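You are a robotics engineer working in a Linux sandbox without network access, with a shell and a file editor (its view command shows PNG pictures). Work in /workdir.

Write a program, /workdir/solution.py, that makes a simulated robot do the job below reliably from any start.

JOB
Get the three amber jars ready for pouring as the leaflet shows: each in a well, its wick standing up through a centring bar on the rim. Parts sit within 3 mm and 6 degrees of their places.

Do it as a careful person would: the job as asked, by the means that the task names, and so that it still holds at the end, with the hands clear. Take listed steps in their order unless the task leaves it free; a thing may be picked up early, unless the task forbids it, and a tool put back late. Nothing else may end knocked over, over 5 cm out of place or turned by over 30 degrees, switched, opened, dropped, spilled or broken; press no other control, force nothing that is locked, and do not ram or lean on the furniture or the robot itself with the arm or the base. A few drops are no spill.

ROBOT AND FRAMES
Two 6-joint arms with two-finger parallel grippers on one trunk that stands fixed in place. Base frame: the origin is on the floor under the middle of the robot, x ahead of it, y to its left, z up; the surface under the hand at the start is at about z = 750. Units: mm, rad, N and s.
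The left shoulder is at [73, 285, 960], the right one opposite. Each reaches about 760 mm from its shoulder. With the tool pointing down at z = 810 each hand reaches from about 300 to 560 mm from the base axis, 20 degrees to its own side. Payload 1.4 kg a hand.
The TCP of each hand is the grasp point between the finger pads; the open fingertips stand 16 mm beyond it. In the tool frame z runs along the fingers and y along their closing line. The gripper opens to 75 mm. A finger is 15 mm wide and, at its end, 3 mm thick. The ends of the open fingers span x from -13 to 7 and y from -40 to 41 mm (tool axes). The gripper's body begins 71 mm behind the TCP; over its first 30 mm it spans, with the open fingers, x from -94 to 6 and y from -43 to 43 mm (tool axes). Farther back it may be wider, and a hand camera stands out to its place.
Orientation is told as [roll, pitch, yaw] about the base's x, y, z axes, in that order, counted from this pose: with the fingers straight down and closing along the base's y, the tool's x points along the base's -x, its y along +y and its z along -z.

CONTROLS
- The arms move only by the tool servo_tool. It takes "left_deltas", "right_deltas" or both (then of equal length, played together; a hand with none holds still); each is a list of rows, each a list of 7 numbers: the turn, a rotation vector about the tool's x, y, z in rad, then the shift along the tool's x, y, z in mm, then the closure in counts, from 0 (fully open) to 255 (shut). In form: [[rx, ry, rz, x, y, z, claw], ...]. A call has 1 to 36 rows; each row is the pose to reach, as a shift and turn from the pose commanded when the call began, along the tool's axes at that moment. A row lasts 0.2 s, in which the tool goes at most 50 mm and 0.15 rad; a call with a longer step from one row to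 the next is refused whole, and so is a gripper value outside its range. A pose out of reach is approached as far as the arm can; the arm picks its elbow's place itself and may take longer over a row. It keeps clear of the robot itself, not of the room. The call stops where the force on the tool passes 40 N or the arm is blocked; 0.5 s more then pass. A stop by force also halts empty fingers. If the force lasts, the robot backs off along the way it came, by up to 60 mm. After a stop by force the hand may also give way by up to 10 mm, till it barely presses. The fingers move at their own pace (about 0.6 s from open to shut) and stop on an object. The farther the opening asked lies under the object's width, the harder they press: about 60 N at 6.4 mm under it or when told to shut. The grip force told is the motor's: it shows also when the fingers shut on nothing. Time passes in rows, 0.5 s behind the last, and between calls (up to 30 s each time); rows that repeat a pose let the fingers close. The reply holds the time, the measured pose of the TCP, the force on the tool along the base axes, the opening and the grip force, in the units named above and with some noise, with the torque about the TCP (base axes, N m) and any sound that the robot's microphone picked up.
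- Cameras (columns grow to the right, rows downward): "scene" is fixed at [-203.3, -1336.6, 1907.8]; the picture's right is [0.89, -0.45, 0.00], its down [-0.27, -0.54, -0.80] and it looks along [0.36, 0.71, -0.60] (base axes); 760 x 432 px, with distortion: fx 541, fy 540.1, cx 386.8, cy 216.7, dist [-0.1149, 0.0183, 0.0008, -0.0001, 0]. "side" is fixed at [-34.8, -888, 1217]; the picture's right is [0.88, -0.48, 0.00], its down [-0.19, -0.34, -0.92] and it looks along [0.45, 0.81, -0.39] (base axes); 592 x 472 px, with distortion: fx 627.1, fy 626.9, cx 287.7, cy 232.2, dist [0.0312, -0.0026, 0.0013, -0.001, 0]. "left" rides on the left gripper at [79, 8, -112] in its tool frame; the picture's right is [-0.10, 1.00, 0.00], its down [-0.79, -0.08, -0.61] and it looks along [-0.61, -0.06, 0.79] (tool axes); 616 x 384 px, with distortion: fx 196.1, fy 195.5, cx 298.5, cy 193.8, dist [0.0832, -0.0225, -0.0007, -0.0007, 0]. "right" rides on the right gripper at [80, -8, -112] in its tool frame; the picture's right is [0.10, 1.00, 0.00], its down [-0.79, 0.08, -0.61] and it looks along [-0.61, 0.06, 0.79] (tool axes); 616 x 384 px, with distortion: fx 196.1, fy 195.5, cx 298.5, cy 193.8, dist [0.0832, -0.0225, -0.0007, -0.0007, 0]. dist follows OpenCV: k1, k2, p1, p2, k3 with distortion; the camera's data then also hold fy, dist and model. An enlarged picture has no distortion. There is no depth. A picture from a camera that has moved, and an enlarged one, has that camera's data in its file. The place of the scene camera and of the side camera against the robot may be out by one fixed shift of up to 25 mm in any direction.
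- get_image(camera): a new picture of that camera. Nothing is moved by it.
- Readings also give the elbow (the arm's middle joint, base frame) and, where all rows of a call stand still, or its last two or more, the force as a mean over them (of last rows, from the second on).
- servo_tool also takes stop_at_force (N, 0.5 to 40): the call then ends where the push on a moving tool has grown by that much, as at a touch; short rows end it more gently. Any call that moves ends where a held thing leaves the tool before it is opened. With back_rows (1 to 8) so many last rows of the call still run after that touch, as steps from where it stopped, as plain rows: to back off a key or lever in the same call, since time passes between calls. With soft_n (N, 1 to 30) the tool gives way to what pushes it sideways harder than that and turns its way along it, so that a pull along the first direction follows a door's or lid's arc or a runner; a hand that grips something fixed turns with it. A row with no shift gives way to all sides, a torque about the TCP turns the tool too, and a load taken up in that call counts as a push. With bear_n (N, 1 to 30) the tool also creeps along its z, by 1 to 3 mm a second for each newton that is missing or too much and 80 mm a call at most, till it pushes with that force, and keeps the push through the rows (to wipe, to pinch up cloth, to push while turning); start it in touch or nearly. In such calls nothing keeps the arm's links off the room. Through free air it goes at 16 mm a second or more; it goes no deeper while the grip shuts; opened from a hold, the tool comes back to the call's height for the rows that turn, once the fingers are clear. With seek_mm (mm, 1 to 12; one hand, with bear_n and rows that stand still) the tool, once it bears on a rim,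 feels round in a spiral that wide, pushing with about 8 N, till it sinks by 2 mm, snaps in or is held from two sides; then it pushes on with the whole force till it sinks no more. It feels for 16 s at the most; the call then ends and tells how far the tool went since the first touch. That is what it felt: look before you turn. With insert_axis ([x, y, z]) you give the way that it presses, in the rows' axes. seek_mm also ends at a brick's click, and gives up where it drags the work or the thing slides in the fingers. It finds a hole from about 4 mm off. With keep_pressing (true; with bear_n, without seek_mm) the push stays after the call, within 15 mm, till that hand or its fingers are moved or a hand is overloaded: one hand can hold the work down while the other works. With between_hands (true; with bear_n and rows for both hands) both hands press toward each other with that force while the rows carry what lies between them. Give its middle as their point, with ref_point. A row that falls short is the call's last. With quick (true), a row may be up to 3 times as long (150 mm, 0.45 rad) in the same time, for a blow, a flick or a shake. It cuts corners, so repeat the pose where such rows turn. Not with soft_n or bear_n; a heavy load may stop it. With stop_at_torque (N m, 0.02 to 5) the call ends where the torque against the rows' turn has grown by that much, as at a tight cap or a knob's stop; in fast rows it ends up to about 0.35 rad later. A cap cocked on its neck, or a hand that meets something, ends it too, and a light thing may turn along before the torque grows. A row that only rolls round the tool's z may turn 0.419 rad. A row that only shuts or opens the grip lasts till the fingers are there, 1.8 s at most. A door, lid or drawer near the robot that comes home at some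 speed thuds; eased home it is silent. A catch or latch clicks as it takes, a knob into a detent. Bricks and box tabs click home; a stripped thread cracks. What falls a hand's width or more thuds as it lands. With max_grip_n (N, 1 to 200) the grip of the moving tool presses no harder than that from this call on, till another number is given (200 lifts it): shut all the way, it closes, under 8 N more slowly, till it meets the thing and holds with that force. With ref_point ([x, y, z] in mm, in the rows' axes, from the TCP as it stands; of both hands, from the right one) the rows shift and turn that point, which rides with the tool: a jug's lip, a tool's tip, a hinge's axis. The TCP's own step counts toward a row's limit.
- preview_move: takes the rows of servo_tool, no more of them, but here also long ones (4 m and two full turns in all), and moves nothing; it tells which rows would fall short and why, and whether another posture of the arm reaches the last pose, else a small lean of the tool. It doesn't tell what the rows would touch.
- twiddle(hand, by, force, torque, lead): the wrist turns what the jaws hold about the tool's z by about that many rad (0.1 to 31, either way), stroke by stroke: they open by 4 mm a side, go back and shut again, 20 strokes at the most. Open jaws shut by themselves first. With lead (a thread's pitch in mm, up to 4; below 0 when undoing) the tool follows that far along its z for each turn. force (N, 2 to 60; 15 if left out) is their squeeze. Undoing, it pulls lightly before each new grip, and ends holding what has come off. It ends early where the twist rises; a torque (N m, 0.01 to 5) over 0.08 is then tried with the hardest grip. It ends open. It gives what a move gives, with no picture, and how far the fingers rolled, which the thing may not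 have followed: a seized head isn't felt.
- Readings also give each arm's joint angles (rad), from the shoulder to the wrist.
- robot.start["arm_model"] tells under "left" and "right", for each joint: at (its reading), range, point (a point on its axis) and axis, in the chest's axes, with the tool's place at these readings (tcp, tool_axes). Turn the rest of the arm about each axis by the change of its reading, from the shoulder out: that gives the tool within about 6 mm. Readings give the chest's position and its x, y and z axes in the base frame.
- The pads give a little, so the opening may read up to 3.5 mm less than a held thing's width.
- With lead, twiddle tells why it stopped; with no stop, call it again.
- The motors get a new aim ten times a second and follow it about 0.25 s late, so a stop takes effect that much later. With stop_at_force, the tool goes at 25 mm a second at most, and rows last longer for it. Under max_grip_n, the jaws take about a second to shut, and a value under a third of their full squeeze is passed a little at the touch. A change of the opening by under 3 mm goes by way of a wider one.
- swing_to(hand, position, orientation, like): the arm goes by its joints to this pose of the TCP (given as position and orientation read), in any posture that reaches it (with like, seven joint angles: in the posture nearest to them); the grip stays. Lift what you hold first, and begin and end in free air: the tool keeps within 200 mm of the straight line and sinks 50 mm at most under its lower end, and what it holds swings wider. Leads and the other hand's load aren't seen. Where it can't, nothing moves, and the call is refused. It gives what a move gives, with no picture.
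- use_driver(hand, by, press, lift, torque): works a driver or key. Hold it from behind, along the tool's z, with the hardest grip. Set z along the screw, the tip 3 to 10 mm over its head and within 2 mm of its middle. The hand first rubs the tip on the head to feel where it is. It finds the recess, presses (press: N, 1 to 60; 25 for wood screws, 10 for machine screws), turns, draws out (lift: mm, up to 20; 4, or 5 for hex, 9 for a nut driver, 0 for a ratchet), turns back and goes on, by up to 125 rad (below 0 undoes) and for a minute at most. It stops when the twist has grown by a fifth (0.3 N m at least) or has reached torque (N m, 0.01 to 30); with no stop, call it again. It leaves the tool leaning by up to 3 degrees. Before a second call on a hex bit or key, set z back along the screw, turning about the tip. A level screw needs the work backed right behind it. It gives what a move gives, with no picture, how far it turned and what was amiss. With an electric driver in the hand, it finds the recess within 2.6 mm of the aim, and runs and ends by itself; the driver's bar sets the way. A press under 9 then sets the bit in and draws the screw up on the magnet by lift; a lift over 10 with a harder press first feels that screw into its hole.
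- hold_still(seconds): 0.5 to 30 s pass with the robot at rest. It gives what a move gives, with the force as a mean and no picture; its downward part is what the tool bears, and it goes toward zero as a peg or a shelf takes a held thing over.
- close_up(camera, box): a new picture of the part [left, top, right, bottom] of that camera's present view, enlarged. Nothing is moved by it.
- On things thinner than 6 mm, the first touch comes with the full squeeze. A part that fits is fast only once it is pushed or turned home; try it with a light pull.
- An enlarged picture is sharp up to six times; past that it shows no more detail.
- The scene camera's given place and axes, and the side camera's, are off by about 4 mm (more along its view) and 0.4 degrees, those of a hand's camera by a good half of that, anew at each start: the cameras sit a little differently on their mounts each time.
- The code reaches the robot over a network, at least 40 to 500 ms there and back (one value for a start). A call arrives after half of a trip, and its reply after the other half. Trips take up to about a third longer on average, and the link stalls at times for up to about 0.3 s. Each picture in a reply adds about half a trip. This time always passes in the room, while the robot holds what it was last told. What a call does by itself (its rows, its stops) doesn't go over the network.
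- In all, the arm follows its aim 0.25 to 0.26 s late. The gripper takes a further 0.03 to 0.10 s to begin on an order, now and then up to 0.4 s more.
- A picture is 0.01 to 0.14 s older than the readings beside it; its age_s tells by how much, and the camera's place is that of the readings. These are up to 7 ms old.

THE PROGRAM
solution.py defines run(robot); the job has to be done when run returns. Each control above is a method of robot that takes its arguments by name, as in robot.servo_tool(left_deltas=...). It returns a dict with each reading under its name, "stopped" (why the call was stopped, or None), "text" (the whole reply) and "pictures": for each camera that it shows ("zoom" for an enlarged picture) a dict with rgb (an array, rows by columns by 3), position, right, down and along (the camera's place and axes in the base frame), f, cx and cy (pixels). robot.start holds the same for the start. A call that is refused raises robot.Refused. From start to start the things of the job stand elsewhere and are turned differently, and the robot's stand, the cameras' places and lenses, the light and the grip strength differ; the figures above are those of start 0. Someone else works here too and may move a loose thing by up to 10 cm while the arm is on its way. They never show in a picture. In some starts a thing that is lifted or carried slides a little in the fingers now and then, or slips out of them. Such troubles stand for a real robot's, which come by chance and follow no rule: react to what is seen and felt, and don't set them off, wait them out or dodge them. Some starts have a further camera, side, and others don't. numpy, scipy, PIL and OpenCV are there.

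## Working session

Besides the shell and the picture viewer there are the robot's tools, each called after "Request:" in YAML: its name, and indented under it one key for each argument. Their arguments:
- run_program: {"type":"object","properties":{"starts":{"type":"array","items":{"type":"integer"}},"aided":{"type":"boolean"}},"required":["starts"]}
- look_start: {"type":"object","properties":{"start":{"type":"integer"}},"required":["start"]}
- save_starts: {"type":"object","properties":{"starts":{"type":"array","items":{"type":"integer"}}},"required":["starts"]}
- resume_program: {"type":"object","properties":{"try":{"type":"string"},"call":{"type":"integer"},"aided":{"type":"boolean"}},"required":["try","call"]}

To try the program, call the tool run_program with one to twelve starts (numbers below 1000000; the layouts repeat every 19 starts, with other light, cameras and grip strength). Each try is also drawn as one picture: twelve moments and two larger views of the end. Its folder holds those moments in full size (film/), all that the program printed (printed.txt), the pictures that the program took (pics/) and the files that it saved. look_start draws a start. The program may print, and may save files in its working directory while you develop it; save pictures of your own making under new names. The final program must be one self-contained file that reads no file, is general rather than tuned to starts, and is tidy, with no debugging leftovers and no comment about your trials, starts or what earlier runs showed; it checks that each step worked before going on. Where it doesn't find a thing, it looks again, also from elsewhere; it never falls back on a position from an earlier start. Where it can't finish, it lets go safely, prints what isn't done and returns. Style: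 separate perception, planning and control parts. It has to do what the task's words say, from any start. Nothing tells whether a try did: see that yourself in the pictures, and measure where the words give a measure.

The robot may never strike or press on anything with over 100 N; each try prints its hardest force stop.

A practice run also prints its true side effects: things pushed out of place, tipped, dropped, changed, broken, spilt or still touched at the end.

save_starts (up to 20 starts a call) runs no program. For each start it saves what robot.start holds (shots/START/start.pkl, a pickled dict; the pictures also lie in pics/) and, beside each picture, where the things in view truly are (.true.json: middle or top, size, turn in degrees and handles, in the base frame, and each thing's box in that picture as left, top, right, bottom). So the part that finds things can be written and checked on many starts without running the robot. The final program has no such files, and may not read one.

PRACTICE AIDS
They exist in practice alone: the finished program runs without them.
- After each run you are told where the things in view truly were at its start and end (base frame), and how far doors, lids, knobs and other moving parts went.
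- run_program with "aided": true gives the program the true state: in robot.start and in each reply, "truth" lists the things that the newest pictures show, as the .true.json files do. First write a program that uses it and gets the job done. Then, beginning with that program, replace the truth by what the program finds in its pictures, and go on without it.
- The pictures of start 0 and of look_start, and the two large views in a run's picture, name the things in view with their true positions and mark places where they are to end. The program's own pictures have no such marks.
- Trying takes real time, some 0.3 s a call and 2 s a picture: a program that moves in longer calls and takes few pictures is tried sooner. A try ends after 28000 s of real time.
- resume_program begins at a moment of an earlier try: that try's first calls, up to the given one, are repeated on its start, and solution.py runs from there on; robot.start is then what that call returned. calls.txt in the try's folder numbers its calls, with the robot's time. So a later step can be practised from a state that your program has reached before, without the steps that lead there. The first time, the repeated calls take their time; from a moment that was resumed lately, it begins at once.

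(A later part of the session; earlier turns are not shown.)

```bash
cd /workdir && cat src/f_world.py src/c_vision.py
```

```text
# ======================================================================================
# Perception: what is known of the table
# ======================================================================================

LOST, LOOSE, HELD, PLACED = "lost", "loose", "held", "placed"


class Thing(Frame):
    """A part; its slack tells how it may have moved if it is not seen where it was."""

    def __init__(self, belief, shape):
        super().__init__(belief, None, np.eye(4), np.zeros(6))
        self.shape, self.status = shape, LOST
        self.slack = np.zeros(6), np.eye(4)
        self.upset = False

    def rest(self, parent, local, deviations, slack):
        """Sets the thing down; deviations and slack are meant along the parent's axes."""
        pivot = invert(local) @ shift(*local[:3, 3])
        telling = np.r_[np.ones(5), np.sin(tilt(local)) if self.shape.is_round else 1]
        self.attach(parent, local, deviations * telling, pivot)
        self.status, self.slack = LOOSE, (slack * telling, pivot)

    def hold(self, hand, local, pivot, deviations, slack):
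        """Hands the thing over; deviations and slack are meant about the point gripped."""
        self.attach(hand, local, deviations, pivot)
        self.status, self.slack = HELD, (slack, pivot)

    def lose(self, upset=True):
        """Gives the thing up; its last pose tells where to begin looking."""
        self.upset = upset
        fall = shift(z=TABLE_Z - self.pose[2, 3]) if self.status == HELD else np.eye(4)
        self.parent, self.local, self.status = None, fall @ self.pose, LOST

    def chain(self):
        """The thing and the things that it stands in."""
        return [self] + (self.parent.chain() if isinstance(self.parent, Thing) else [])

    def corners(self):
        return carry(self.pose, self.shape.corners())


class Seat:
    """A place for a thing, in the frame of a parent thing or, with none, on the table."""

    SCATTER = spreads(1.5, 0.3, 0.3, 1.5)
    ASKEW = spreads(4.0, 1.0, 5.0, 5.0)
    PLAY = {JAR: spreads(0.8, 0.0, 0.0, 0.0), WICK: spreads(4.0, 1.0, 5.0, 0.0), BAR: ASKEW}

    def __init__(self, parent, local):
        self.parent, self.local = parent, local

    @property
    def pose(self):
        return self.parent.pose @ self.local if self.parent else self.local

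    def receive(self, thing):
        thing.rest(self.parent, self.local, self.SCATTER, self.ASKEW)

    def approve(self, thing):
        thing.status, thing.slack = PLACED, (self.PLAY[thing.shape], np.eye(4))

    def misfit(self, thing):
        """A thing's error as a share of the 3 mm and 6 degrees that are allowed."""
        errors = invert(self.pose @ thing.shape.spins()) @ thing.pose
        angles = (tilt(errors) if thing.shape.is_round
                  else Rotation.from_matrix(errors[:, :3, :3]).magnitude())
        return max(np.linalg.norm(errors[0, :3, 3]) / 3, angles.min() / (6 * DEG))


class World:
    """The hands and the parts, kept up to date from readings and pictures."""

    FULL_SUPPORT, SURE_SUPPORT, GOOD_SUPPORT = 0.88, 0.75, 0.6
    ROD_ERRORS = {JAR: spreads(6.0, 6.0, 12.0, 12.0), BAR: spreads(5.0, 5.0, 12.0, 8.0),
                  WICK: spreads(1.2, 3.0, 2.0, 2.0)}
    SHOT_ERROR = spreads(1.0, 1.0, 0.5, 0.5)
    JUST_FOUND = spreads(100.0, 0.1, 0.1, 8.0)
    PUSHED = spreads(7.0, 0.0, 0.0, 7.0)
    IN_POCKET = spreads(0.6, 0.2, 0.3, 0.0)
    JOLTED = spreads(1.5, 0.5, 3.0, 0.0)
    CLEAR_SIGHT, CLOSE_SIGHT, NEARBY = 480.0, 330.0, 130.0
    OWN_SPACE = (400.0, 480.0)

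    def __init__(self, start):
        self.belief = Belief()
        self.hands = {side: Hand(self.belief, side, start) for side in SIDES}
        self.plate, self.stand = Thing(self.belief, PLATE), Thing(self.belief, STAND)
        self.jars, self.wicks, self.bars = ([Thing(self.belief, shape) for _ in PLATE.WELLS]
                                            for shape in (JAR, WICK, BAR))
        self.parts = {JAR: self.jars, WICK: self.wicks, BAR: self.bars}
        self.things = [self.plate, self.stand] + self.jars + self.bars + self.wicks
        self.bare_table = np.zeros(GRID.shape[:2], bool)
        self.anchored = set()

    def known(self):
        return [thing for thing in self.things
                if all(link.status != LOST for link in thing.chain())]

    def resting(self):
        """The things that are in no hand; lost ones count where they were last."""
        return [thing for thing in self.things if thing.chain()[-1].status != HELD]

    def seats(self, shape):
        """The places that the leaflet gives to the things of a shape."""
        if shape is JAR:
            return [Seat(self.plate, shift(x, 0, PLATE.WELL_FLOOR)) for x in PLATE.WELLS]
        across = shift(z=JAR.HEIGHT - BAR.ARCH) @ turn("z", np.pi / 2)
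        return [Seat(jar, across if shape is BAR else shift(z=JAR.FLOOR))
                for jar in self.jars if jar.status == PLACED]

    @staticmethod
    def distance(points, things):
        """Distance from each point to the nearest of some things."""
        gaps = [thing.shape.distance(carry(invert(thing.pose), points)) for thing in things]
        return np.min(gaps + [np.full(points.shape[:-1], 1e3)], axis=0)

    def past_table(self):
        """How far each cell lies beyond the open table, where the leaflet and the walls are."""
        floor = np.dstack([GRID, np.full(GRID.shape[:2], TABLE_Z)])
        free = (self.bare_table | (self.distance(floor, self.resting()) < 25)
                | np.all(np.abs(GRID) < self.OWN_SPACE, axis=-1))
        free = cv2.morphologyEx(free.astype(np.uint8), cv2.MORPH_CLOSE, disc(45))
        return CELL * (cv2.distanceTransform(1 - free, cv2.DIST_L2, 5)
                       - cv2.distanceTransform(free, cv2.DIST_L2, 5))

    def view(self, side, picture):
        view, hand = View(side, picture), self.hands[side]
        for block in Fingers(hand.opening).blocks():
            view.cover(carry(invert(hand.camera.local), block))
        return view

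    def calibrate(self, view):
        """Learns where a camera sits from where it sees its own fingers."""
        hand = self.hands[view.camera]
        fit = self._fit(view, hand, Fingers(hand.opening))
        if fit and fit.support > self.GOOD_SUPPORT:
            self.belief.absorb(hand, hand.camera, fit.step, fit.covariance)

    def track(self, view, thing):
        """Refines a thing's pose: True if it is seen, False if plainly not there, else None."""
        shape = thing.shape
        fit = self._fit(view, thing, shape)
        if fit and fit.support < self.FULL_SUPPORT:
            unmoved = self.belief.covariance.copy()
            thing.loosen(*thing.slack)
            moved = self._fit(view, thing, shape)
            if moved and (moved.support - max(fit.support, self.GOOD_SUPPORT)
                          > 0.05 + 0.05 / moved.exposure):
                fit = moved
            else:
                self.belief.covariance = unmoved
        if fit and fit.support > self.GOOD_SUPPORT:
            self.belief.absorb(thing, self.hands[view.camera].camera, fit.step, fit.covariance)
            return True
        gone = fit and fit.support < shape.poor_support and fit.exposure > shape.plain_sight
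        return False if gone else None

    def watch(self, view):
        """Tracks everything that is close to the camera, and tells for each whether it is seen."""
        close = [thing for thing in self.known() if self._range(view, thing) < self.CLOSE_SIGHT]
        return dict.fromkeys(self.things) | {thing: self.track(view, thing) for thing in close}

    def explore(self, view):
        """Follows what is on the table, drops what has gone and seeks what is lost.

        A camera's pose is too vague for this until it has seen the plate once.
        """
        if view.camera not in self.anchored:
            lost = self.plate.status == LOST
            if not (self._seek(view, [self.plate]) if lost else self.track(view, self.plate)):
                return
            self.anchored.add(view.camera)
        for thing in self.known():
            if thing.parent is None and thing.shape is not WICK:
                if self.track(view, thing) is False and self._range(view, thing) < self.CLEAR_SIGHT:
                    thing.lose(upset=tilt(thing.pose) > 5 * DEG)
        for group in ([self.plate], [self.stand], self.jars, self.bars):
            self._seek(view, group)
        self.bare_table |= Finder(*self.shot(view)).bare_table()

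    def shot(self, view):
        """A view with the pose of its camera, for use after the arm has moved on."""
        return view, self.hands[view.camera].camera.pose

    def leads(self, shape, shots, spot, reach):
        """Where near a spot some shots show something like a shape that is not yet known."""
        def gaps(points):
            return np.minimum(self._vacancy(points), self._from_twins(shape, points) - 2)

        past_table = self.past_table()
        masks = [self._unexplained(*shot, past_table) for shot in shots]
        return Carver(shots, masks, shape, gaps).rods(spot, reach)

    def discover(self, thing, shots, spot):
        """Seeks a lost part in any pose, in close shots of a spot of which the last is new."""
        shape, seats = thing.shape, self.seats(thing.shape)
        poses = [rod @ tumble @ shift(z=-shape.size[2] / 2)
                 for rod in self.leads(shape, shots, spot, self.NEARBY) for tumble in shape.tumbles]
        poses += [seat.pose for seat in seats if apart(seat.pose, shift(*spot)) < self.NEARBY]
        support, pose = max((self._weigh(shape, pose, shots) for pose in poses),
                            key=lambda trial: trial[0], default=(0, None))
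        if support > self.SURE_SUPPORT:
            thing.rest(None, pose, 2 * self.SHOT_ERROR, Seat.ASKEW)
            for seat in self._level_seats(thing) + seats:
                if seat.misfit(thing) < 1.5:
                    seat.receive(thing)
            self.track(shots[-1][0], thing)

    def stock_stand(self):
        """Expects a wick in each pocket of the stand, until a closer look tells otherwise."""
        for wick, x in zip(self.wicks, STAND.POCKETS):
            wick.rest(self.stand, shift(x, 0, STAND.POCKET_FLOOR), self.IN_POCKET, self.JOLTED)

    def _range(self, view, thing):
        return self.distance(self.hands[view.camera].camera.pose[None, :3, 3], [thing])[0]

    def _level_seats(self, thing):
        """The ways in which a thing could stand or lie flat where it is, on table or plate."""
        x, y, _ = thing.corners().mean(axis=0)
        upright = turn("z", heading(thing.pose))
        lying = turn("z", heading(thing.pose @ turn("y", -np.pi / 2))) @ thing.shape.on_side()
        others = [other for other in self.known() if other is not thing]
        poses = [shift(x, y, TABLE_Z + z) @ rest
                 for z in (0, PLATE.size[2]) for rest in (upright, lying)]
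        return [Seat(None, pose) for pose in poses
                if self.distance(carry(pose, thing.shape.hull()), others).min() > -2]

    def _unexplained(self, view, eye, past_table):
        """The free pixels of a shot that show neither the backdrop nor edges of known things."""
        pixels = np.dstack(np.indices(view.free.shape)[::-1])
        rays = np.dstack([(pixels - view.centre) / view.focal, 1 + 0 * view.free]) @ eye[:3, :3].T
        floor = eye[:3, 3] + rays * (TABLE_Z - eye[2, 3]) / np.minimum(rays[..., 2:], -0.01)
        mask = view.free * (read_off(past_table, floor) < -CELL)
        for thing in self.known():
            pose = invert(eye) @ thing.pose
            for pixel in view.project(carry(pose, thing.shape.edges(invert(pose)[:3, 3]).points)):
                cv2.circle(mask, pixel.round().astype(int).tolist(), round(view.focal / 90), 0, -1)
        return mask

    def _vacancy(self, points):
        return np.minimum(self.distance(points, self.known()), points[..., 2] - TABLE_Z + 1)

    def _from_twins(self, shape, points):
        """Distance from the boxes round the known things of a shape."""
        gaps = [box_distance(carry(invert(thing.pose), points), shape.size)
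                for thing in self.known() if thing.shape is shape]
        return np.min(gaps + [np.full(points.shape[:-1], 1e3)], axis=0)

    def _seek(self, view, group):
        """Looks for the lost ones among like things, as far as they still stand on the table."""
        lost = [thing for thing in group if thing.status == LOST and not thing.upset]
        for pose in Finder(*self.shot(view)).find(group[0].shape) if lost else []:
            if lost and self._confirm(view, lost[-1], pose):
                lost.pop()

    def _confirm(self, view, thing, pose):
        """Tries a pose on the table for a lost thing, and keeps it if the picture bears it out."""
        middle = carry(pose, thing.shape.corners()).mean(axis=0, keepdims=True)
        if any(box_distance(carry(invert(other.pose), middle), other.shape.size) < 3
               for other in self.known()):
            return False
        former = thing.pose
        poses = pose @ thing.shape.spins()
        thing.rest(None, poses[np.argmax(poses[:, :3, 0] @ former[:3, 0])], self.JUST_FOUND,
                   self.PUSHED)
        if not self.track(view, thing):
            thing.local, thing.status = former, LOST
        return thing.status != LOST

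    def _weigh(self, shape, pose, shots):
        """Refines a rough pose from shot to shot; gives the mean support and the pose."""
        root = adjoint(shift(z=shape.size[2] / 2)) * self.ROD_ERRORS[shape]
        covariance, fits = root @ root.T, []
        for view, eye in [*shots, shots[0]]:
            fit = self._fitter(view, eye, shape, pose, covariance + np.diag(self.SHOT_ERROR ** 2),
                               self.known()).fit()
            fits += [fit] if fit else []
            if fit and fit.support > self.GOOD_SUPPORT:
                pose, covariance = pose @ to_pose(fit.step), fit.covariance
            elif sum(fit.support < self.GOOD_SUPPORT for fit in fits) > 1:
                return 0, pose
        hull = carry(pose, shape.hull())
        if (len(fits) < 3 or self._vacancy(hull).min() < -6
                or self._from_twins(shape, hull.mean(axis=0, keepdims=True))[0] < 0):
            return 0, pose
        weights = np.array([fit.exposure for fit in fits[1:]])
        supports = np.array([fit.support for fit in fits[1:]])
        support = (weights @ supports + 0.3 * self.GOOD_SUPPORT) / (weights.sum() + 0.3)
        return support + shape.credit(tilt(pose)), pose

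    def _fit(self, view, frame, shape):
        camera = self.hands[view.camera].camera
        covariance = self.belief.relation(frame, camera)[1]
        others = [thing for thing in self.known() if thing is not frame]
        return self._fitter(view, camera.pose, shape, frame.pose, covariance, others).fit()

    def _fitter(self, view, eye, shape, pose, covariance, others):
        sight = np.linspace(eye[:3, 3], pose[:3, 3], 30)
        others = [thing for thing in others
                  if self.distance(sight, [thing]).min() < max(shape.size)]

        def hidden(points):
            blocked = np.zeros(len(points), bool)
            ranges = np.linalg.norm(points, axis=1, keepdims=True)
            for other in others:
                nearest = self.distance(sight[:1], [other])[0]
                farthest = np.linalg.norm(other.corners() - sight[0], axis=1).max()
                depths = np.minimum(np.arange(nearest, farthest, 4.0), ranges - 4)
                rays = carry(eye, unit(points)[:, None] * depths[..., None])
                blocked |= (self.distance(rays, [other]) < 1.2).any(axis=1)
            return blocked

        return EdgeFitter(view, shape, invert(eye) @ pose, covariance, hidden)
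# ======================================================================================
# Perception: fitting a shape to a picture
# ======================================================================================

# Support is the share of the visible outline that lies on edges; exposure, the share visible.
Fit = namedtuple("Fit", "step covariance support exposure")
LEAST_CONTRAST = 0.035
TABLE_COLOUR = np.float32([85, 110, 140])


def sample(image, pixels):
    """Values of an image at a (rows, columns, 2) array of pixel positions."""
    pixels = pixels.astype(np.float32)
    return cv2.remap(image, pixels[..., 0], pixels[..., 1], cv2.INTER_LINEAR)


def features(rgb, blur):
    """Lightness, warmth and greenness of a smoothed picture."""
    smooth = cv2.GaussianBlur(rgb, (0, 0), blur) + 12
    red, green, blue = np.moveaxis(np.log(smooth), -1, 0)
    return np.dstack([smooth.mean(axis=2), red - blue, 2 * green - red - blue])


class View:
    """A picture without distortion, with a mask of the pixels that the gripper leaves free."""

    def __init__(self, camera, picture):
        self.camera = camera
        self.focal = picture["f"]
        self.centre = np.array([picture["cx"], picture["cy"]]) - 0.5
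        self.rgb = np.asarray(picture["rgb"], np.float32)
        self.inside = np.ones(self.rgb.shape[:2], np.float32)
        if picture.get("dist") is not None:
            self._undistort(picture)
        self.inside = cv2.erode(self.inside, np.ones((7, 7)), borderValue=0)
        self.free = self.inside.copy()
        self._balance()
        self.features = features(self.rgb, 0.8)

    def _balance(self):
        """Evens out exposure and colour cast, taking the blue table as the standard."""
        lightness, warmth, greenness = np.moveaxis(features(self.rgb, 2.0), -1, 0)
        table = (warmth < -0.13) & (np.abs(greenness) < 0.25) & (lightness > 55)
        if table.sum() > 500:
            self.rgb = self.rgb * (TABLE_COLOUR / np.maximum(np.median(self.rgb[table], axis=0), 1))

    def _undistort(self, picture):
        ideal = np.array([[self.focal, 0, self.centre[0]], [0, self.focal, self.centre[1]], Z])
        lens = ideal.copy()
        lens[1, 1] = picture.get("fy", self.focal)
        pixels, _ = cv2.initUndistortRectifyMap(lens, np.array(picture["dist"], float), None,
                                                ideal, self.rgb.shape[1::-1], cv2.CV_32FC2)
        self.rgb, self.inside = sample(self.rgb, pixels), sample(self.inside, pixels)

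    def project(self, points):
        """Pixels of points in the camera's frame; those behind it fall outside the picture."""
        pixels = self.focal * points[..., :2] / np.maximum(points[..., 2:], 1.0) + self.centre
        return np.where(points[..., 2:] > 1.0, np.clip(pixels, -5000, 5000), -5000)

    def cover(self, corners):
        """Marks a convex block, given in the camera's frame, as hiding what is behind it."""
        hull = cv2.convexHull(np.round(self.project(corners)).astype(np.int32))
        cv2.fillConvexPoly(self.free, hull, 0)
        cv2.polylines(self.free, [hull], True, 0, thickness=int(4 + self.focal / 120))


class EdgeFitter:
    """Finds the step from a shape's expected pose in the camera to the pose that is seen.

    Blur may swell or shrink the whole outline by a part of a pixel, which is fitted as well.
    """

    SWELL = 0.4
    LEAST_SAMPLES = 14
    INDEPENDENT_SAMPLES = 14
    WIDEST_SEARCH = 14.0

    def __init__(self, view, shape, pose, covariance, hidden):
        self.view, self.shape, self.pose, self.hidden = view, shape, pose, hidden
        self.covariance = covariance
        self.mask = view.inside if isinstance(shape, Fingers) else view.free

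    def fit(self):
        """A Fit, or None if too little of the shape is in view."""
        step = self._search()
        if step is None:
            return None
        prior = invert(block_diag(self.covariance, self.SWELL ** 2))
        for reach in (7.0, 5.0, 3.5, 2.5, 2.5):
            edges, pixels, normals, motion = self._contour(step)
            if len(pixels) < self.LEAST_SAMPLES:
                return None
            offsets, found = self._nearest_edges(pixels, normals, edges.tints, reach)
            slopes = np.c_[np.einsum("nk,nkj->nj", normals, motion), np.ones(len(pixels))]
            offsets += slopes[:, :6] @ step
            depth = np.median(carry(self.pose, edges.points)[:, 2])
            noise = np.hypot(0.45, 0.1 * self.view.focal / depth)
            share = min(1.0, self.INDEPENDENT_SAMPLES / len(pixels)) / noise ** 2
            solution = np.r_[step, 0]
            for width in np.linspace(reach / 1.5, reach / 3.5, 4):
                weights = found * share / (1 + ((offsets - slopes @ solution) / width) ** 2) ** 2
                information = prior + slopes.T @ (weights[:, None] * slopes)
                solution = np.linalg.solve(information, slopes.T @ (weights * offsets))
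            step = solution[:6]
        support = np.mean(found & (np.abs(offsets - slopes @ solution) < 2.5 * noise))
        outline = self.shape.edges(invert(self.pose)[:3, 3])
        return Fit(step, invert(information)[:6, :6], support, len(pixels) / len(outline.points))

    def _contour(self, step):
        """Visible edge samples, their pixels, outward normals and motion per unit of step."""
        pose = self.pose @ to_pose(step)
        edges = self.shape.edges(invert(pose)[:3, 3])
        spots = carry(pose, edges.points)
        visible = sample(self.mask, self.view.project(spots)[None])[0] > 0.99
        visible &= ~self.hidden(spots)
        edges = Edges(*(field[visible] for field in edges))

        def pixels_of(points):
            return self.view.project(carry(pose, points))

        pixels = pixels_of(edges.points)
        normals = unit(pixels_of(edges.points + 0.01 * edges.tangents) - pixels)[:, ::-1] * [1, -1]
        outward = pixels_of(edges.points + 0.01 * edges.outward) - pixels
        normals *= np.sign(np.sum(normals * outward, axis=1, keepdims=True))
        moves = [X, Y, Z] + [np.cross(axis, edges.points) for axis in (X, Y, Z)]
        motion = np.stack([pixels_of(edges.points + 1e-4 * m) - pixels for m in moves], -1) / 1e-4
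        return edges, pixels, normals, motion

    @staticmethod
    def _contrast(inner, outer, lightness, tints):
        """Contrast across edges (on the first axis) in the sense of their tints.

        Warmth is capped, so that a jar's faint outline counts for more than its glowing core.
        """
        change = inner - outer
        change[..., 0] /= lightness + 1
        unsigned = 0.6 * np.hypot(change[..., 0], change[..., 1])
        change[..., 1] = np.tanh(3 * inner[..., 1] + 0.5) / 3 - np.tanh(3 * outer[..., 1] + 0.5) / 3
        signed = np.einsum("nsk,nk->ns", change, tints)
        return np.where(tints.any(axis=1)[:, None], signed, unsigned)

    def _nearest_edges(self, pixels, normals, tints, reach):
        """Offset along each normal to the best edge, and whether there is one."""
        offsets = np.arange(-reach - 1.5, reach + 1.6, 0.5)
        spots = pixels[:, None] + offsets[:, None] * normals[:, None]
        along = (normals[:, ::-1] * [1, -1])[:, None]
        profile = sum(sample(self.view.features, spots + k * along) for k in (-1.2, 0, 1.2)) / 3
        lightness = profile[..., 0].mean(axis=1, keepdims=True)
        contrast = self._contrast(profile[:, :-4], profile[:, 4:], lightness, tints)
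        before, here, after = contrast[:, :-2], contrast[:, 1:-1], contrast[:, 2:]
        offsets = offsets[3:-3]
        peaks = here * ((here >= before) & (here >= after) & (here > LEAST_CONTRAST))
        best = np.arange(len(pixels)), np.argmax(peaks * np.exp(-(offsets / reach) ** 2), axis=1)
        bend = np.minimum(before - 2 * here + after, -1e-9)[best]
        return offsets[best[1]] + np.clip((before - after)[best] / bend, -1, 1) / 4, peaks[best] > 0

    def _search(self, trials=1500):
        """Annealed random search among the poses that the covariance allows."""
        random = np.random.default_rng(0)
        limit = np.diag([1, 1, 1, 0, 0, 0]) / self.WIDEST_SEARCH ** 2
        root = np.linalg.cholesky(invert(invert(self.covariance) + limit))
        best, spread = np.zeros(6), 1.3 * np.eye(6)
        blur = None
        while blur is None or blur > 1.2:
            edges, pixels, normals, motion = self._contour(root @ best)
            if len(pixels) < self.LEAST_SAMPLES:
                return None
            motion = motion @ root
            if blur is None:
                blur = np.sqrt(np.mean(np.sum(motion ** 2, axis=2))) / 1.5
            blur = float(np.clip(blur / 1.6, 1.2, 8.0))
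            image = features(self.view.rgb, 0.6 * blur)
            moves = random.normal(size=(trials, 6)) @ spread.T
            moves[0] = 0
            spots = pixels[:, None] + np.swapaxes(motion @ moves.T, 1, 2)
            inner = sample(image, spots - blur * normals[:, None])
            outer = sample(image, spots + blur * normals[:, None])
            lightness = (inner + outer)[..., 0] / 2
            contrast = np.tanh(4 * self._contrast(inner, outer, lightness, edges.tints))
            scores = (np.mean(contrast * sample(self.mask, spots), axis=0)
                      - 0.004 * np.sum((best + moves) ** 2, axis=1))
            elite = moves[np.argsort(-scores)[:40]]
            best = best + elite[0]
            spread = np.linalg.cholesky(1.2 * np.cov(elite.T) + 0.03 * spread @ spread.T)
        return root @ best
```

```bash
cd /workdir && cat src/g_planner.py; cat dev/hook.py; cat dev/snap.py
```

```text
# ======================================================================================
# Planning: hands, grasps and routes
# ======================================================================================

Grip = namedtuple("Grip", "height width opening force")
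Hold = namedtuple("Hold", "point pad opening cost")
Pick = namedtuple("Pick", "cost side grasp hold")
Obstacle = namedtuple("Obstacle", "shape pose")

GRIPS = {JAR: Grip(41.0, 52.0, 75.0, 35.0),
         WICK: Grip(70.0, 2.5, 30.0, 60.0),
         BAR: Grip(19.0, 22.0, 44.0, 200.0)}
PAD, FINGERTIP = shift(-3.0, 0.0, 3.0), shift(0.5, 0.0, 12.5)
MAKESHIFTS = {JAR: [Hold(shift(z=35), FINGERTIP, 64.0, 5.0)],
              WICK: [Hold(shift(z=62), FINGERTIP, 16.0, 5.0),
                     Hold(shift(z=38), FINGERTIP, 16.0, 7.0)],
              BAR: [Hold(shift(x, 0, 7), FINGERTIP, 32.0, 5 + abs(x) / 10) for x in (0, -22, 22)]}
WIDEST_OPENING, IN_MOUTH = 75.0, 28.0
IMPOSSIBLE = 1000.0
PARKING = {"left": (-5, 240, 240, 0), "right": (-22, 240, 240, 0)}
OUTLOOKS = [(35, 260, 250, 12), (30, 390, 240, 25), (-3, 390, 240, 25)]


def posture(hand, inward, reach, height, lean):
    """Joint angles that hold a hand out from its shoulder; the angles given are in degrees."""
    kinematics = hand.kinematics
    return kinematics.inverse(shift(*kinematics.base[:2], TABLE_Z + height)
                              @ turn("z", kinematics.sign * inward * DEG) @ shift(x=reach)
                              @ turn("y", -lean * DEG) @ FINGERS_DOWN)


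class Room:
    """Measures how near an arm, taken as a set of balls (x, y, z, radius), comes to anything."""

    FINGER = np.array([[4, 1.5, 15, 1.5], [-2, 1.5, 15, 1.5], [3, 2.5, 3, 3], [-11, 2.5, 3, 3],
                       [2, 4, -11, 4], [-12, 4, -11, 4], [-24, 4, -11, 4], [-1, 8, -28, 7],
                       [-18, 8, -28, 8], [-36, 8, -28, 8], [-5, 12, -48, 12], [-32, 12, -48, 12],
                       [-58, 12, -48, 12], [-84, 12, -62, 12]])
    BODY = np.array([[x, y, -82, 20] for x in (-10, -44, -78) for y in (-35, 0, 35)]
                    + [[-44, 0, -115, 32], [-44, 0, -155, 34], [40, 0, -130, 10],
                       [88, -6, -123, 17], [88, 6, -123, 17]])
    WRIST = np.array([[0, 0, 0, 45], [-68, 0, 74, 40]])
    FOREARM = np.array([[0, 0, z, 45] for z in (0, 85, 170)])
    TRUNK = (320.0, 800.0, 910.0)
    BACKDROP_LEAN = 18 * DEG
    EMPTY_HEIGHT, BERTH = 125.0, 20.0

    def __init__(self, world, side, foreseen=()):
        self.world, self.hand = world, world.hands[side]
        self.things = [*world.resting(), *foreseen]
        other = next(hand for hand in world.hands.values() if hand is not self.hand)
        centres, radii = self.balls(other, posture(other, *PARKING[other.side]), WIDEST_OPENING)
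        self.other_arm = centres[radii > 15], radii[radii > 15] + 25
        self.past_table = world.past_table()

    def balls(self, hand, joints, opening):
        finger = self.FINGER + [0, opening / 2, 0, 0]
        groups = self.FOREARM, self.WRIST, np.vstack([finger, finger * [1, -1, 1, 1], self.BODY])
        centres = [carry(link, group[:, :3]) for link, group in zip(hand.links_at(joints), groups)]
        return np.concatenate(centres, axis=-2), np.concatenate([group[:, 3] for group in groups])

    def gaps(self, points):
        """Distance from the parts, the table and the robot's own body."""
        centres, radii = self.other_arm
        arm = np.min(np.linalg.norm(points[..., None, :] - centres, axis=-1) - radii, axis=-1)
        return np.min([self.world.distance(points, self.things), points[..., 2] - TABLE_Z + 3,
                       box_distance(points, self.TRUNK), arm], axis=0)

    def backdrop_gaps(self, points):
        """Distance from whatever may rise, leaning back, where no open table was seen."""
        setback = (points[..., 2] - TABLE_Z) * np.tan(self.BACKDROP_LEAN)
        return setback - read_off(self.past_table, points)

    def strain(self, tools, opening, rise):
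        """The cost of coming straight down to each of some tool poses."""
        joints = np.array([self.hand.joints_for(shift(z=z) @ tools) for z in (0, rise / 3, rise)])
        margin = self.hand.kinematics.margin(joints).min(axis=0)
        reached = margin > 0.03
        cost = np.full(margin.shape, IMPOSSIBLE)
        joints = joints[:, reached]
        centres, radii = self.balls(self.hand, joints, opening)
        wanted = np.minimum(2 + 0.6 * radii, 15)
        crowding = np.max(wanted / np.maximum(self.gaps(centres) - radii, 0.1), axis=0)
        backdrop = np.min(self.backdrop_gaps(centres) - radii, axis=(0, 2))
        cost[reached] = (np.linalg.norm(crowding, 4, axis=1) + 6 * ramp(backdrop, 30, -40) ** 2
                         + IMPOSSIBLE * (crowding.max(axis=1) > 2) + 0.06 / margin[reached]
                         + (joints[0, :, 4] - np.pi / 2) ** 2 + 0.4 * joints[0, :, 5] ** 2)
        for dead_end in self.hand.dead_ends:
            cost[reached] += 6 * ramp(np.linalg.norm(joints[-1] - dead_end, axis=1), 0.7, 0.1)
        return cost

    def route(self, target, load):
        """Joint waypoints to a target that pass over everything, but no higher than needed."""
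        tools = self.hand.links_at(np.linspace(self.hand.joints, target, 40))[2]
        heights = tools[:, 2, 3]
        lowest = heights[[0, -1]].min() if load else max(TABLE_Z + self.EMPTY_HEIGHT, heights.min())
        levels = lowest + np.arange(0, 200, 8.0)
        paths = self.hand.joints_for(shift(z=levels[:, None] - heights) @ tools)
        paths = np.clip(paths, Kinematics.LOWEST, Kinematics.HIGHEST)
        centres, radii = self.balls(self.hand, paths, self.hand.opening)
        gaps = np.minimum(self.gaps(centres), self.backdrop_gaps(centres) + 30) - radii
        if load:
            outline = carry(self.hand.links_at(paths)[2] @ load.local, load.shape.hull())
            gaps = np.dstack([gaps, self.gaps(outline)])
        costs = levels[:, None] + 40 * np.maximum(self.BERTH - gaps.min(axis=2), 0)
        needed = levels[costs.argmin(axis=0)]
        ramps = needed - 1.5 * np.maximum(apart(tools[:, None], tools) - 15, 0)
        chosen = np.searchsorted(levels, ramps.max(axis=1) - 1)
        return [*paths[chosen, np.arange(len(tools))][::3], target]


class Planner:
    """Chooses what goes where, by which hand and with which grasp."""

    # With the tool far off its axis, a part cannot be stood up, only laid down in a better way.
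    LEANS = np.r_[-135:-70:15, -65:66:5, 75:136:15] * DEG
    LEAN_COSTS = np.where(np.abs(LEANS) < 70 * DEG, 2 * (LEANS - 17 * DEG) ** 2,
                          9 + 3 * (np.abs(LEANS) - 90 * DEG) ** 2)
    SKEWS = np.array([0, 15, -15, 30, -30, 45, -45]) * DEG
    PICK_RISE, PLACE_RISE, BRUSH = 50.0, 80.0, 3.0
    DETOUR = 10.0
    PARALLAX = 24 * DEG

    def __init__(self, world, foreseen=()):
        self.world = world
        self.rooms = {side: Room(world, side, foreseen) for side in SIDES}

    def later(self):
        """A planner for the time when the jars and their wicks stand in the plate."""
        return Planner(self.world, [Obstacle(shape, seat.pose @ shift(z=z))
                                    for seat in self.world.seats(JAR)
                                    for shape, z in ((JAR, 0), (WICK, JAR.FLOOR))])

    def grasps(self, shape, point, pad):
        """Tool poses in a shape's frame that put a pad on a point, for each spin and lean."""
        return shape.spins()[:, None] @ point @ turn("y", -self.LEANS) @ FINGERS_DOWN @ invert(pad)

    def holds(self, shape, pose):
        """The usual ways to take a part. A bar that is taken askew swings square."""
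        point, opening = shift(z=GRIPS[shape].height), GRIPS[shape].opening
        if shape is BAR and pose[2, 3] > TABLE_Z + JAR.HEIGHT / 2:
            return [Hold(point, PAD, IN_MOUTH, 0.0)]
        return [Hold(point @ turn("z", skew), PAD, opening + 25 * abs(skew), 2.5 * abs(skew))
                for skew in (self.SKEWS if shape is BAR else [0.0])]

    def picks(self, shape, pose):
        """The best way to take a part, for each hand and lean; fingertips may brush the table."""
        best = {side: [Pick(IMPOSSIBLE, side, None, None)] * len(self.LEANS) for side in SIDES}
        for hold in self.holds(shape, pose) + MAKESHIFTS[shape]:
            if hold.cost - 2 > min(pick.cost for row in best.values() for pick in row):
                break
            grasps = self.grasps(shape, hold.point, hold.pad)
            tools = shift(z=self.BRUSH * (hold.pad is FINGERTIP)) @ pose @ grasps
            for side, room in self.rooms.items():
                costs = room.strain(tools, hold.opening, self.PICK_RISE)
                costs += self.LEAN_COSTS + hold.cost
                for lean, spin in enumerate(costs.argmin(axis=0)):
                    if costs[spin, lean] < best[side][lean].cost:
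                        best[side][lean] = Pick(costs[spin, lean], side, grasps[spin, lean], hold)
        return [pick for row in best.values() for pick in row]

    def best_pick(self, thing):
        return min(self.picks(thing.shape, thing.pose), key=lambda pick: pick.cost)

    def hemmed_in(self, thing):
        """Whether a thing will be much harder to take once the plate is full."""
        return self.later().best_pick(thing).cost > self.best_pick(thing).cost + 2.5

    def place_costs(self, shape, goal):
        """The cost of setting a part down at a goal, for each hand and lean."""
        tools = goal @ self.grasps(shape, shift(z=GRIPS[shape].height), PAD)
        opening = GRIPS[shape].width + 4
        return np.concatenate([room.strain(tools, opening, self.PLACE_RISE).min(axis=0)
                               for room in self.rooms.values()])

    def assign(self, things, seats):
        """The next thing to move, its seat and the Pick; None if none is in reach."""
        picks = [self.picks(thing.shape, thing.pose) for thing in things]
        places = np.minimum([self.place_costs(things[0].shape, seat.pose) for seat in seats],
                            self.DETOUR)
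        costs = np.array([[pick.cost for pick in row] for row in picks])[:, None] + places
        pairs = zip(*linear_sum_assignment(costs.min(axis=2)))
        thing, seat = min(pairs, key=lambda pair: costs[pair].min())
        pick = picks[thing][costs[thing, seat].argmin()]
        return (things[thing], seats[seat], pick) if pick.cost < IMPOSSIBLE else None

    def place(self, thing, goal):
        """The best spin of a goal for a held thing, or None if the hand cannot get it there."""
        spins = thing.shape.spins()
        costs = self.rooms[thing.parent.side].strain(goal @ spins @ invert(thing.local),
                                                     GRIPS[thing.shape].width + 4, self.PLACE_RISE)
        return spins[costs.argmin()] if costs.min() < IMPOSSIBLE else None

    def stopover(self, thing, goal):
        """A pose on the free table for a held thing, from which it can be taken on to its goal."""
        spots, costs = self._spots(thing, [np.eye(4)])
        if not np.any(costs < IMPOSSIBLE):
            spots, costs = self._spots(thing, [thing.shape.on_side(sense) for sense in (1, -1)])
        if not np.any(costs < IMPOSSIBLE):
            return None
        costs += apart(spots, goal) / 200
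        best_here = (costs == costs.min(axis=1, keepdims=True)) & (costs < costs.min() + 0.5)
        choices = (best_here | (costs == costs.min(axis=0))) & (costs < IMPOSSIBLE)
        planner = self.later() if thing.shape is BAR else self
        onward = np.minimum(planner.place_costs(thing.shape, goal), self.DETOUR)
        totals, order = [], np.argsort(costs[choices])
        for spot, cost in zip(spots[choices][order], costs[choices][order]):
            picks = planner.picks(thing.shape, spot)
            totals.append(cost + np.min([pick.cost for pick in picks] + onward))
            if totals[-1] < self.DETOUR:
                break
        return spots[choices][order[np.argmin(totals)]]

    def _spots(self, thing, rests):
        """Poses for a held thing by place and attitude, and the cost of setting it down so."""
        room = self.rooms[thing.parent.side]
        bare = cv2.erode(self.world.bare_table.astype(np.uint8), disc(50))[::13, ::13] > 0
        places = shift(*GRID[::13, ::13][bare].T, TABLE_Z)
        places = places[self.world.distance(places[:, :3, 3], room.things) > 55]
        spots = places[:, None] @ np.vstack([turn("z", np.arange(0, 360, 20) * DEG) @ rest
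                                             for rest in rests])
        return spots, room.strain(shift(z=self.BRUSH) @ spots @ invert(thing.local),
                                  WIDEST_OPENING, self.PLACE_RISE)

    def vantages(self, side, point, distance):
        """Postures that show a point from up to four well separated directions, the best first."""
        yaws, leans, banks = (np.ravel(grid) * DEG
                              for grid in np.mgrid[-120:121:15, -20:61:10, -20:21:20])
        tools = (shift(*point) @ turn("z", yaws) @ turn("y", -leans) @ turn("x", banks)
                 @ shift(z=distance) @ FINGERS_DOWN)
        sights = unit((tools @ Hand.MOUNTS[side])[:, :3, 3] - point)
        costs = self.rooms[side].strain(tools, WIDEST_OPENING, 0.0) + 2 * (leans ** 2 + banks ** 2)
        postures = []
        while len(postures) < 4 and costs.min() < self.DETOUR:
            postures.append(self.world.hands[side].joints_for(tools[costs.argmin()]))
            costs[sights @ sights[costs.argmin()] > np.cos(self.PARALLAX)] = IMPOSSIBLE
        return postures
# ---- debugging hooks (development only) ----
import pickle,traceback,os,time
np.set_printoptions(suppress=True,linewidth=200,precision=1)
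_N={'amber votive jar':JAR,'cooling plate':PLATE,'teal centring bar':BAR,'wick stand':STAND,'waxed votive wick':WICK}
class _D: snaps=[];wall={};txt=[];calls=[];truth=[];t=0;npic=0;im=None;world=None;fits=[];out='.';line=''
def _log(*a):
    _flush();_D.txt.append('%3d %4.0f '%(len(_D.calls),_D.t)+' '.join(str(x) for x in a))
def _flush():
    if _D.line: _D.txt.append('%3d       '%len(_D.calls)+_D.line);_D.line=''
    if _D.im is not None: cv2.imwrite(_D.out+'/ov%03d.jpg'%_D.npic,_D.im[...,::-1],[1,92]);_D.im=None
def _v(a): return '('+','.join('%.1f'%x for x in a)+')'
class _Rec:
    def __init__(s,r): s.r=r;s.start=r.start;s.Refused=r.Refused
    def __getattr__(s,n):
        def f(**k):
            _flush()
            t0=time.time()
            try: r=getattr(s.r,n)(**k);_D.wall[n]=round(_D.wall.get(n,0)+time.time()-t0,1)
            except s.Refused as e: _D.calls.append((n,k,str(e)));_log('REFUSED',n,e);raise
            q=dict(r)
            if q.get('pictures'): q['pictures']={c:dict(p,rgb=cv2.imencode('.png',np.asarray(p['rgb']))[1]) for c,p in q['pictures'].items()};_D.truth=r.get('truth',[])
            _D.calls.append((n,k,q));_D.t=r.get('t',_D.t)
            ex=[l for l in r['text'].split('\n') if not l.startswith(('t:','left_','right_','chest','left joints','right joints','taken','stops so far','stopped in')) and 'times; it has' not in l]
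            if ex or r['stopped']: _log('REPLY',n,r['stopped'],ex)
            return r
        return f
def _name(t): return t.shape.name.split()[-1]+(str([x for x in _D.world.things if x.shape is t.shape].index(t)) if t.shape in(JAR,WICK,BAR) else '')
def _truth(t):
    c=t.corners().mean(0);T=[u for u in _D.truth if _N.get(u['name']) is t.shape and 'centre' in u]
    if not T: return ''
    u=min(T,key=lambda u:np.linalg.norm(c-u['centre']));return 'est%s true%s tilt %s z%s yaw %s'%(_v(c),u['centre'],u.get('tilt'),u.get('foot_top_z'),u.get('yaw'))
def _snap(w,side):
    F=w.belief.frames
    return pickle.dumps(dict(call=len(_D.calls),side=side,cov=w.belief.covariance,bare=np.packbits(w.bare_table),anchored=w.anchored,frames=[dict({k:v for k,v in vars(f).items() if k not in('belief','parent','shape','camera','kinematics')},parent=F.index(f.parent) if getattr(f,'parent',None) else None) for f in F]))
def _wrap(cls,name):
    def deco(g):
        f=getattr(cls,name);setattr(cls,name,lambda *a,**k:g(f,*a,**k))
    return deco
@_wrap(World,'view')
def _(f,w,side,p):
    _D.snaps.append(_snap(w,side));v=f(w,side,p);_flush();_D.world=w;_D.npic+=1;_D.im=np.clip(v.rgb,0,255).astype(np.uint8);_D.line='  pic%d f%d'%(_D.npic,v.focal);return v
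@_wrap(EdgeFitter,'fit')
def _(f,s):
    r=f(s);_D.fits.append((s,r));return r
@_wrap(World,'track')
def _(f,w,v,t):
    _D.fits=[];h=w.hands[v.camera];before=invert(h.pose)@t.pose;r=f(w,v,t);F=[(s,x) for s,x in _D.fits if x]
    if F:
        s,x=max(F,key=lambda a:a[1].support);d=np.linalg.norm((invert(h.pose)@t.pose-before)[:3,3])
        _D.line+=' %s%s:%s'%(_name(t),{True:'',False:'!',None:'?'}[r],'/'.join('%d'%(100*x.support) for _,x in F)+('e%d'%(10*x.exposure) if x.exposure<.7 else ''))+('~%.1f'%d if d>1 else '')
        if _D.im is not None:
            for u in s._contour(x.step)[1]: cv2.circle(_D.im,(round(u[0]),round(u[1])),0,{True:(255,0,255),False:(255,0,0),None:(255,255,0)}[r],-1)
    return r
@_wrap(Arm,'lift')
def _(f,a,z,*x,**k):
    p=a.hand.links_at(a.hand.joints)[2];f(a,z,*x,**k);_log('    lift',round(z),'went',_v((a.hand.pose-p)[:3,3]))
for _n in('settle','slide'):
    @_wrap(Arm,_n)
    def _(f,a,tool,*x,_n=_n,**k):
        d0=(tool-a.hand.pose)[:3,3];f(a,tool,*x,**k);_log('   ',_n,_v(d0),'miss',_v((a.hand.pose-tool)[:3,3]),'q',(1e3*(a.hand.joints-a.hand.joints_for(tool))).round().astype(int))
@_wrap(Arm,'shut')
def _(f,a,*x): f(a,*x);_log('    shut',a.hand.opening)
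@_wrap(Handler,'pick')
def _(f,h,t,p):
    _log('PICK',_name(t),h.side,_v(t.pose[:3,3]),'tilt %.0f'%(tilt(t.pose)/DEG),'cost %.1f lean %.0f'%(p.cost,180-tilt(p.grasp)/DEG),'q',h.hand.joints_for(t.pose@p.grasp),'open %.0f'%p.hold.opening,'TIP' if p.hold.pad is FINGERTIP else '')
    r=f(h,t,p);_log('  held',_v(to_step(p.grasp@t.local)[:3]),_truth(t));return r
@_wrap(Handler,'place')
def _(f,h,t,seat,*a):
    par,loc=seat.parent,seat.local;_log('PLACE',_name(t),'on',_name(par) if par else 'table',_v(loc[:3,3]));r=f(h,t,seat,*a)
    _log('  PLACED',_name(t),'%.2f'%seat.misfit(t),_v(to_step(invert(loc)@t.local)*[1,1,1,57,57,57]),_truth(t));return r
@_wrap(Handler,'put_down')
def _(f,h,t,spot): _log('PUT',_name(t),_v(spot[:3,3]));f(h,t,spot);_log('  PUT DOWN',_truth(t))
@_wrap(Handler,'examine')
def _(f,h,t,spot,P): _log('EXAMINE',_name(t),h.side,_v(spot),len(P));f(h,t,spot,P);_log('  EXAMINED',t.status,'tilt %.0f'%(tilt(t.pose)/DEG),_truth(t))
@_wrap(World,'_weigh')
def _(f,w,shape,pose,shots):
    s,p=f(w,shape,pose,shots);_D.fits=[]
    if s>.68: _D.line+=' w%d@%d'%(100*s,tilt(p)/DEG)
    return s,p
for _n in('_inspect','_finish'):
    @_wrap(Job,_n)
    def _(f,j,_n=_n):
        _log('JOB',_n,[_name(t) for t in j.world.things if t.status==LOST]);r=f(j);_log('JOB',_n,'->',r,' '.join('%s:%.1f'%(_name(t),min(s.misfit(t) for s in j.world.seats(t.shape))) for t in j.world.things[2:] if _n=='_inspect' and j.world.seats(t.shape)));return r
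@_wrap(Trouble,'__init__')
def _(f,e,*a): f(e,*a);_log('TROUBLE',*a)
_run=run
def run(robot):
    t0=time.process_time()
    try: _run(_Rec(robot))
    except BaseException: _log('CRASH',traceback.format_exc());print(traceback.format_exc()[-600:])
    finally:
        _log('END cpu %.0f pictures %d'%(time.process_time()-t0,_D.npic),_D.wall);open(_D.out+'/log.txt','w').write('\n'.join(_D.txt)+'\n')
        if _D.out=='.': pickle.dump((robot.start,_D.calls,_D.snaps),open('log.pkl','wb'))
def print(*a):
    import builtins
    s=' '.join(map(str,a));_log('PRINT',s)
    if not s.startswith(('All','Taking')): builtins.print(s)
from sol import *
import pickle,glob,sys,time,os
sys.path.append('/workdir');from mont import mont
np.set_printoptions(suppress=True,linewidth=180,precision=1)
NAMES={'amber votive jar':JAR,'cooling plate':PLATE,'teal centring bar':BAR,'wick stand':STAND,'waxed votive wick':WICK}
class Run:
    def __init__(s,name):
        d='/workdir/runs/'+name;s.start,s.calls,s.snaps=pickle.load(open(d+'/re/log.pkl' if os.path.exists(d+'/re/log.pkl') else d+'/log.pkl','rb'));s.n=len(s.snaps)
    def get(s,i):
        S=pickle.loads(s.snaps[i-1]);w=World(s.start);F=w.belief.frames;w.belief.covariance=S['cov'];w.anchored=S['anchored']
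        w.bare_table=np.unpackbits(S['bare'])[:w.bare_table.size].reshape(w.bare_table.shape)>0
        for f,d in zip(F,S['frames']):
            p=d.pop('parent');vars(f).update(d)
            if isinstance(f,Frame): f.parent=None if p is None else F[p]
        r=s.calls[S['call']-1][2];p=list(r['pictures'].values())[0]
        return w,w.view(S['side'],dict(p,rgb=cv2.imdecode(p['rgb'],1))),[t for t in r.get('truth',[]) if t['name'] in NAMES]
def draw(w,v,k=1):
    im=cv2.resize(np.clip(v.rgb,0,255).astype(np.uint8),None,fx=k,fy=k,interpolation=cv2.INTER_CUBIC);cam=w.hands[v.camera].camera.pose
    for t in w.known():
        P=invert(cam)@t.pose
        for u in (v.project(carry(P,t.shape.edges(invert(P)[:3,3]).points))+.5)*k-.5: cv2.circle(im,(round(u[0]),round(u[1])),k//3,(255,0,255),-1)
    return im
def true_of(t,T):
    c=t.corners().mean(0);T=[u for u in T if NAMES[u['name']] is t.shape]
    return min(T,key=lambda u:np.linalg.norm(c-u['centre'])) if T else None
```

```bash
cd /workdir && grep -h "PLACED\|JOB" runs/015_start40/log.txt | cut -c1-220; ls runs/021_start69 | grep -v "^ov"; grep -h "PLACED\|JOB" runs/021_start69/log.txt | cut -c1-200; grep -h "PLACED\|JOB" runs/021_start72/log.txt | cut -c1-200
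```

```text
 42   94   PLACED jar1 0.22 (-0.4,-0.5,0.1,-0.2,0.1,0.0) est(414.7,-99.4,791.0) true[414.0, -99.0, 791.0] tilt 0 z[762.0, 820.0] yaw -131.0
 64  139   PLACED jar0 0.27 (-0.5,0.6,0.1,-0.0,-0.1,0.0) est(415.5,-11.3,790.7) true[415.0, -11.0, 791.0] tilt 0 z[762.0, 820.0] yaw -26.0
 97  220   PLACED jar2 0.52 (0.1,1.5,0.1,0.0,-0.1,0.0) est(416.9,-187.7,791.2) true[416.0, -188.0, 791.0] tilt 0 z[762.0, 820.0] yaw 39.0
121  272   PLACED wick2 0.30 (0.8,-0.4,-0.0,0.0,0.0,0.0) est(415.0,-11.8,810.7) true[415.0, -12.0, 810.0] tilt 0 z[769.0, 852.0] yaw -32.0
143  315   PLACED wick1 0.39 (0.9,0.8,0.0,-0.2,0.0,0.0) est(416.6,-189.1,810.7) true[417.0, -189.0, 810.0] tilt 0 z[769.0, 852.0] yaw -55.0
165  359   PLACED wick0 0.26 (-0.5,0.6,0.0,-0.1,-0.0,0.0) est(414.1,-99.0,810.7) true[415.0, -99.0, 810.0] tilt 0 z[769.0, 852.0] yaw -42.0
165  359 JOB _inspect []
170  368 JOB _inspect -> True jar0:0.4 jar1:0.4 jar2:0.5 bar0:92.3 bar1:71.7 bar2:50.6 wick0:0.3 wick1:0.4 wick2:0.3
193  423   PLACED bar0 0.15 (0.1,0.4,-0.1,-0.0,0.1,0.1) est(414.8,-11.1,820.2) true[416.0, -11.0, 820.0] tilt 0 z[814.0, 826.0] yaw 0.0
216  474   PLACED bar1 0.26 (0.3,-0.7,-0.1,0.0,0.1,-0.3) est(413.6,-100.3,820.1) true[415.0, -100.0, 820.0] tilt 0 z[814.0, 826.0] yaw 0.0
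238  522   PLACED bar2 0.28 (0.1,-0.8,-0.1,0.0,0.1,-0.1) est(415.3,-189.6,820.1) true[416.0, -189.0, 820.0] tilt 0 z[814.0, 826.0] yaw 0.0
238  522 JOB _inspect []
243  533 JOB _inspect -> True jar0:0.5 jar1:0.5 jar2:0.5 bar0:0.2 bar1:0.3 bar2:0.3 wick0:0.3 wick1:0.3 wick2:0.7
243  533 JOB _finish []
244  540 JOB _finish -> None 
calls.txt
film
film.png
log.pkl
log.txt
pics
printed.txt
solution.py
 41   97   PLACED jar0 0.28 (-0.3,0.8,0.1,-0.1,0.0,-0.0) 
 67  172   PLACED jar1 0.03 (0.0,0.0,0.1,-0.1,0.0,0.0) 
 92  244   PLACED jar2 0.60 (1.4,1.1,0.3,0.0,-0.1,-0.0) 
118  318   PLACED wick1 0.31 (0.9,0.3,0.0,-0.0,0.1,0.0) 
149  411   PLACED wick2 0.45 (1.4,-0.0,-0.0,-0.0,0.1,0.0) 
176  491   PLACED wick0 0.61 (-0.2,-1.8,-0.1,0.0,-0.1,-0.0) 
176  491 JOB _inspect []
181  502 JOB _inspect -> True jar0:0.3 jar1:0.2 jar2:0.4 bar0:71.1 bar1:120.6 bar2:81.2 wick0:0.7 wick1:0.3 wick2:0.6
206  572   PLACED bar2 0.58 (-0.8,-1.5,-0.2,0.0,0.0,-0.3) 
228  625   PLACED bar0 0.15 (-0.4,0.1,-0.2,0.0,0.1,-0.0) 
271  741   PLACED bar1 0.23 (-0.5,-0.4,-0.2,0.0,0.1,-0.3) 
271  741 JOB _inspect []
276  753 JOB _inspect -> True jar0:0.3 jar1:0.3 jar2:0.4 bar0:0.1 bar1:0.2 bar2:0.6 wick0:0.7 wick1:0.3 wick2:0.5
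276  753 JOB _finish []
277  761 JOB _finish -> None 
 43   97   PLACED jar0 0.35 (0.1,-1.1,0.0,0.1,0.1,-0.0) 
 92  207   PLACED jar2 0.50 (0.2,-1.5,0.1,0.0,0.0,0.0) 
116  259   PLACED jar1 0.08 (0.2,0.2,-0.0,0.1,0.1,0.0) 
146  350   PLACED wick0 0.52 (-1.2,-1.0,0.0,0.1,-0.1,0.0) 
172  413   PLACED wick1 0.32 (-0.9,0.4,-0.0,-0.0,-0.0,0.0) 
198  479   PLACED wick2 0.48 (0.0,-1.4,0.1,0.1,0.0,0.0) 
198  479 JOB _inspect []
203  488 JOB _inspect -> True jar0:0.4 jar1:0.3 jar2:0.4 bar0:110.8 bar1:95.8 bar2:109.9 wick0:0.5 wick1:0.4 wick2:0.5
230  553   PLACED bar2 0.30 (0.0,0.9,-0.1,-0.0,-0.1,0.1) 
256  616   PLACED bar0 0.09 (0.0,0.2,-0.1,0.0,-0.0,0.1) 
304  717   PLACED bar1 0.45 (0.4,1.3,-0.2,0.0,-0.1,0.1) 
304  717 JOB _inspect []
309  727 JOB _inspect -> True jar0:0.4 jar1:0.3 jar2:0.4 bar0:0.2 bar1:0.5 bar2:0.4 wick0:0.5 wick1:0.5 wick2:0.3
309  727 JOB _finish []
310  734 JOB _finish -> None 
```

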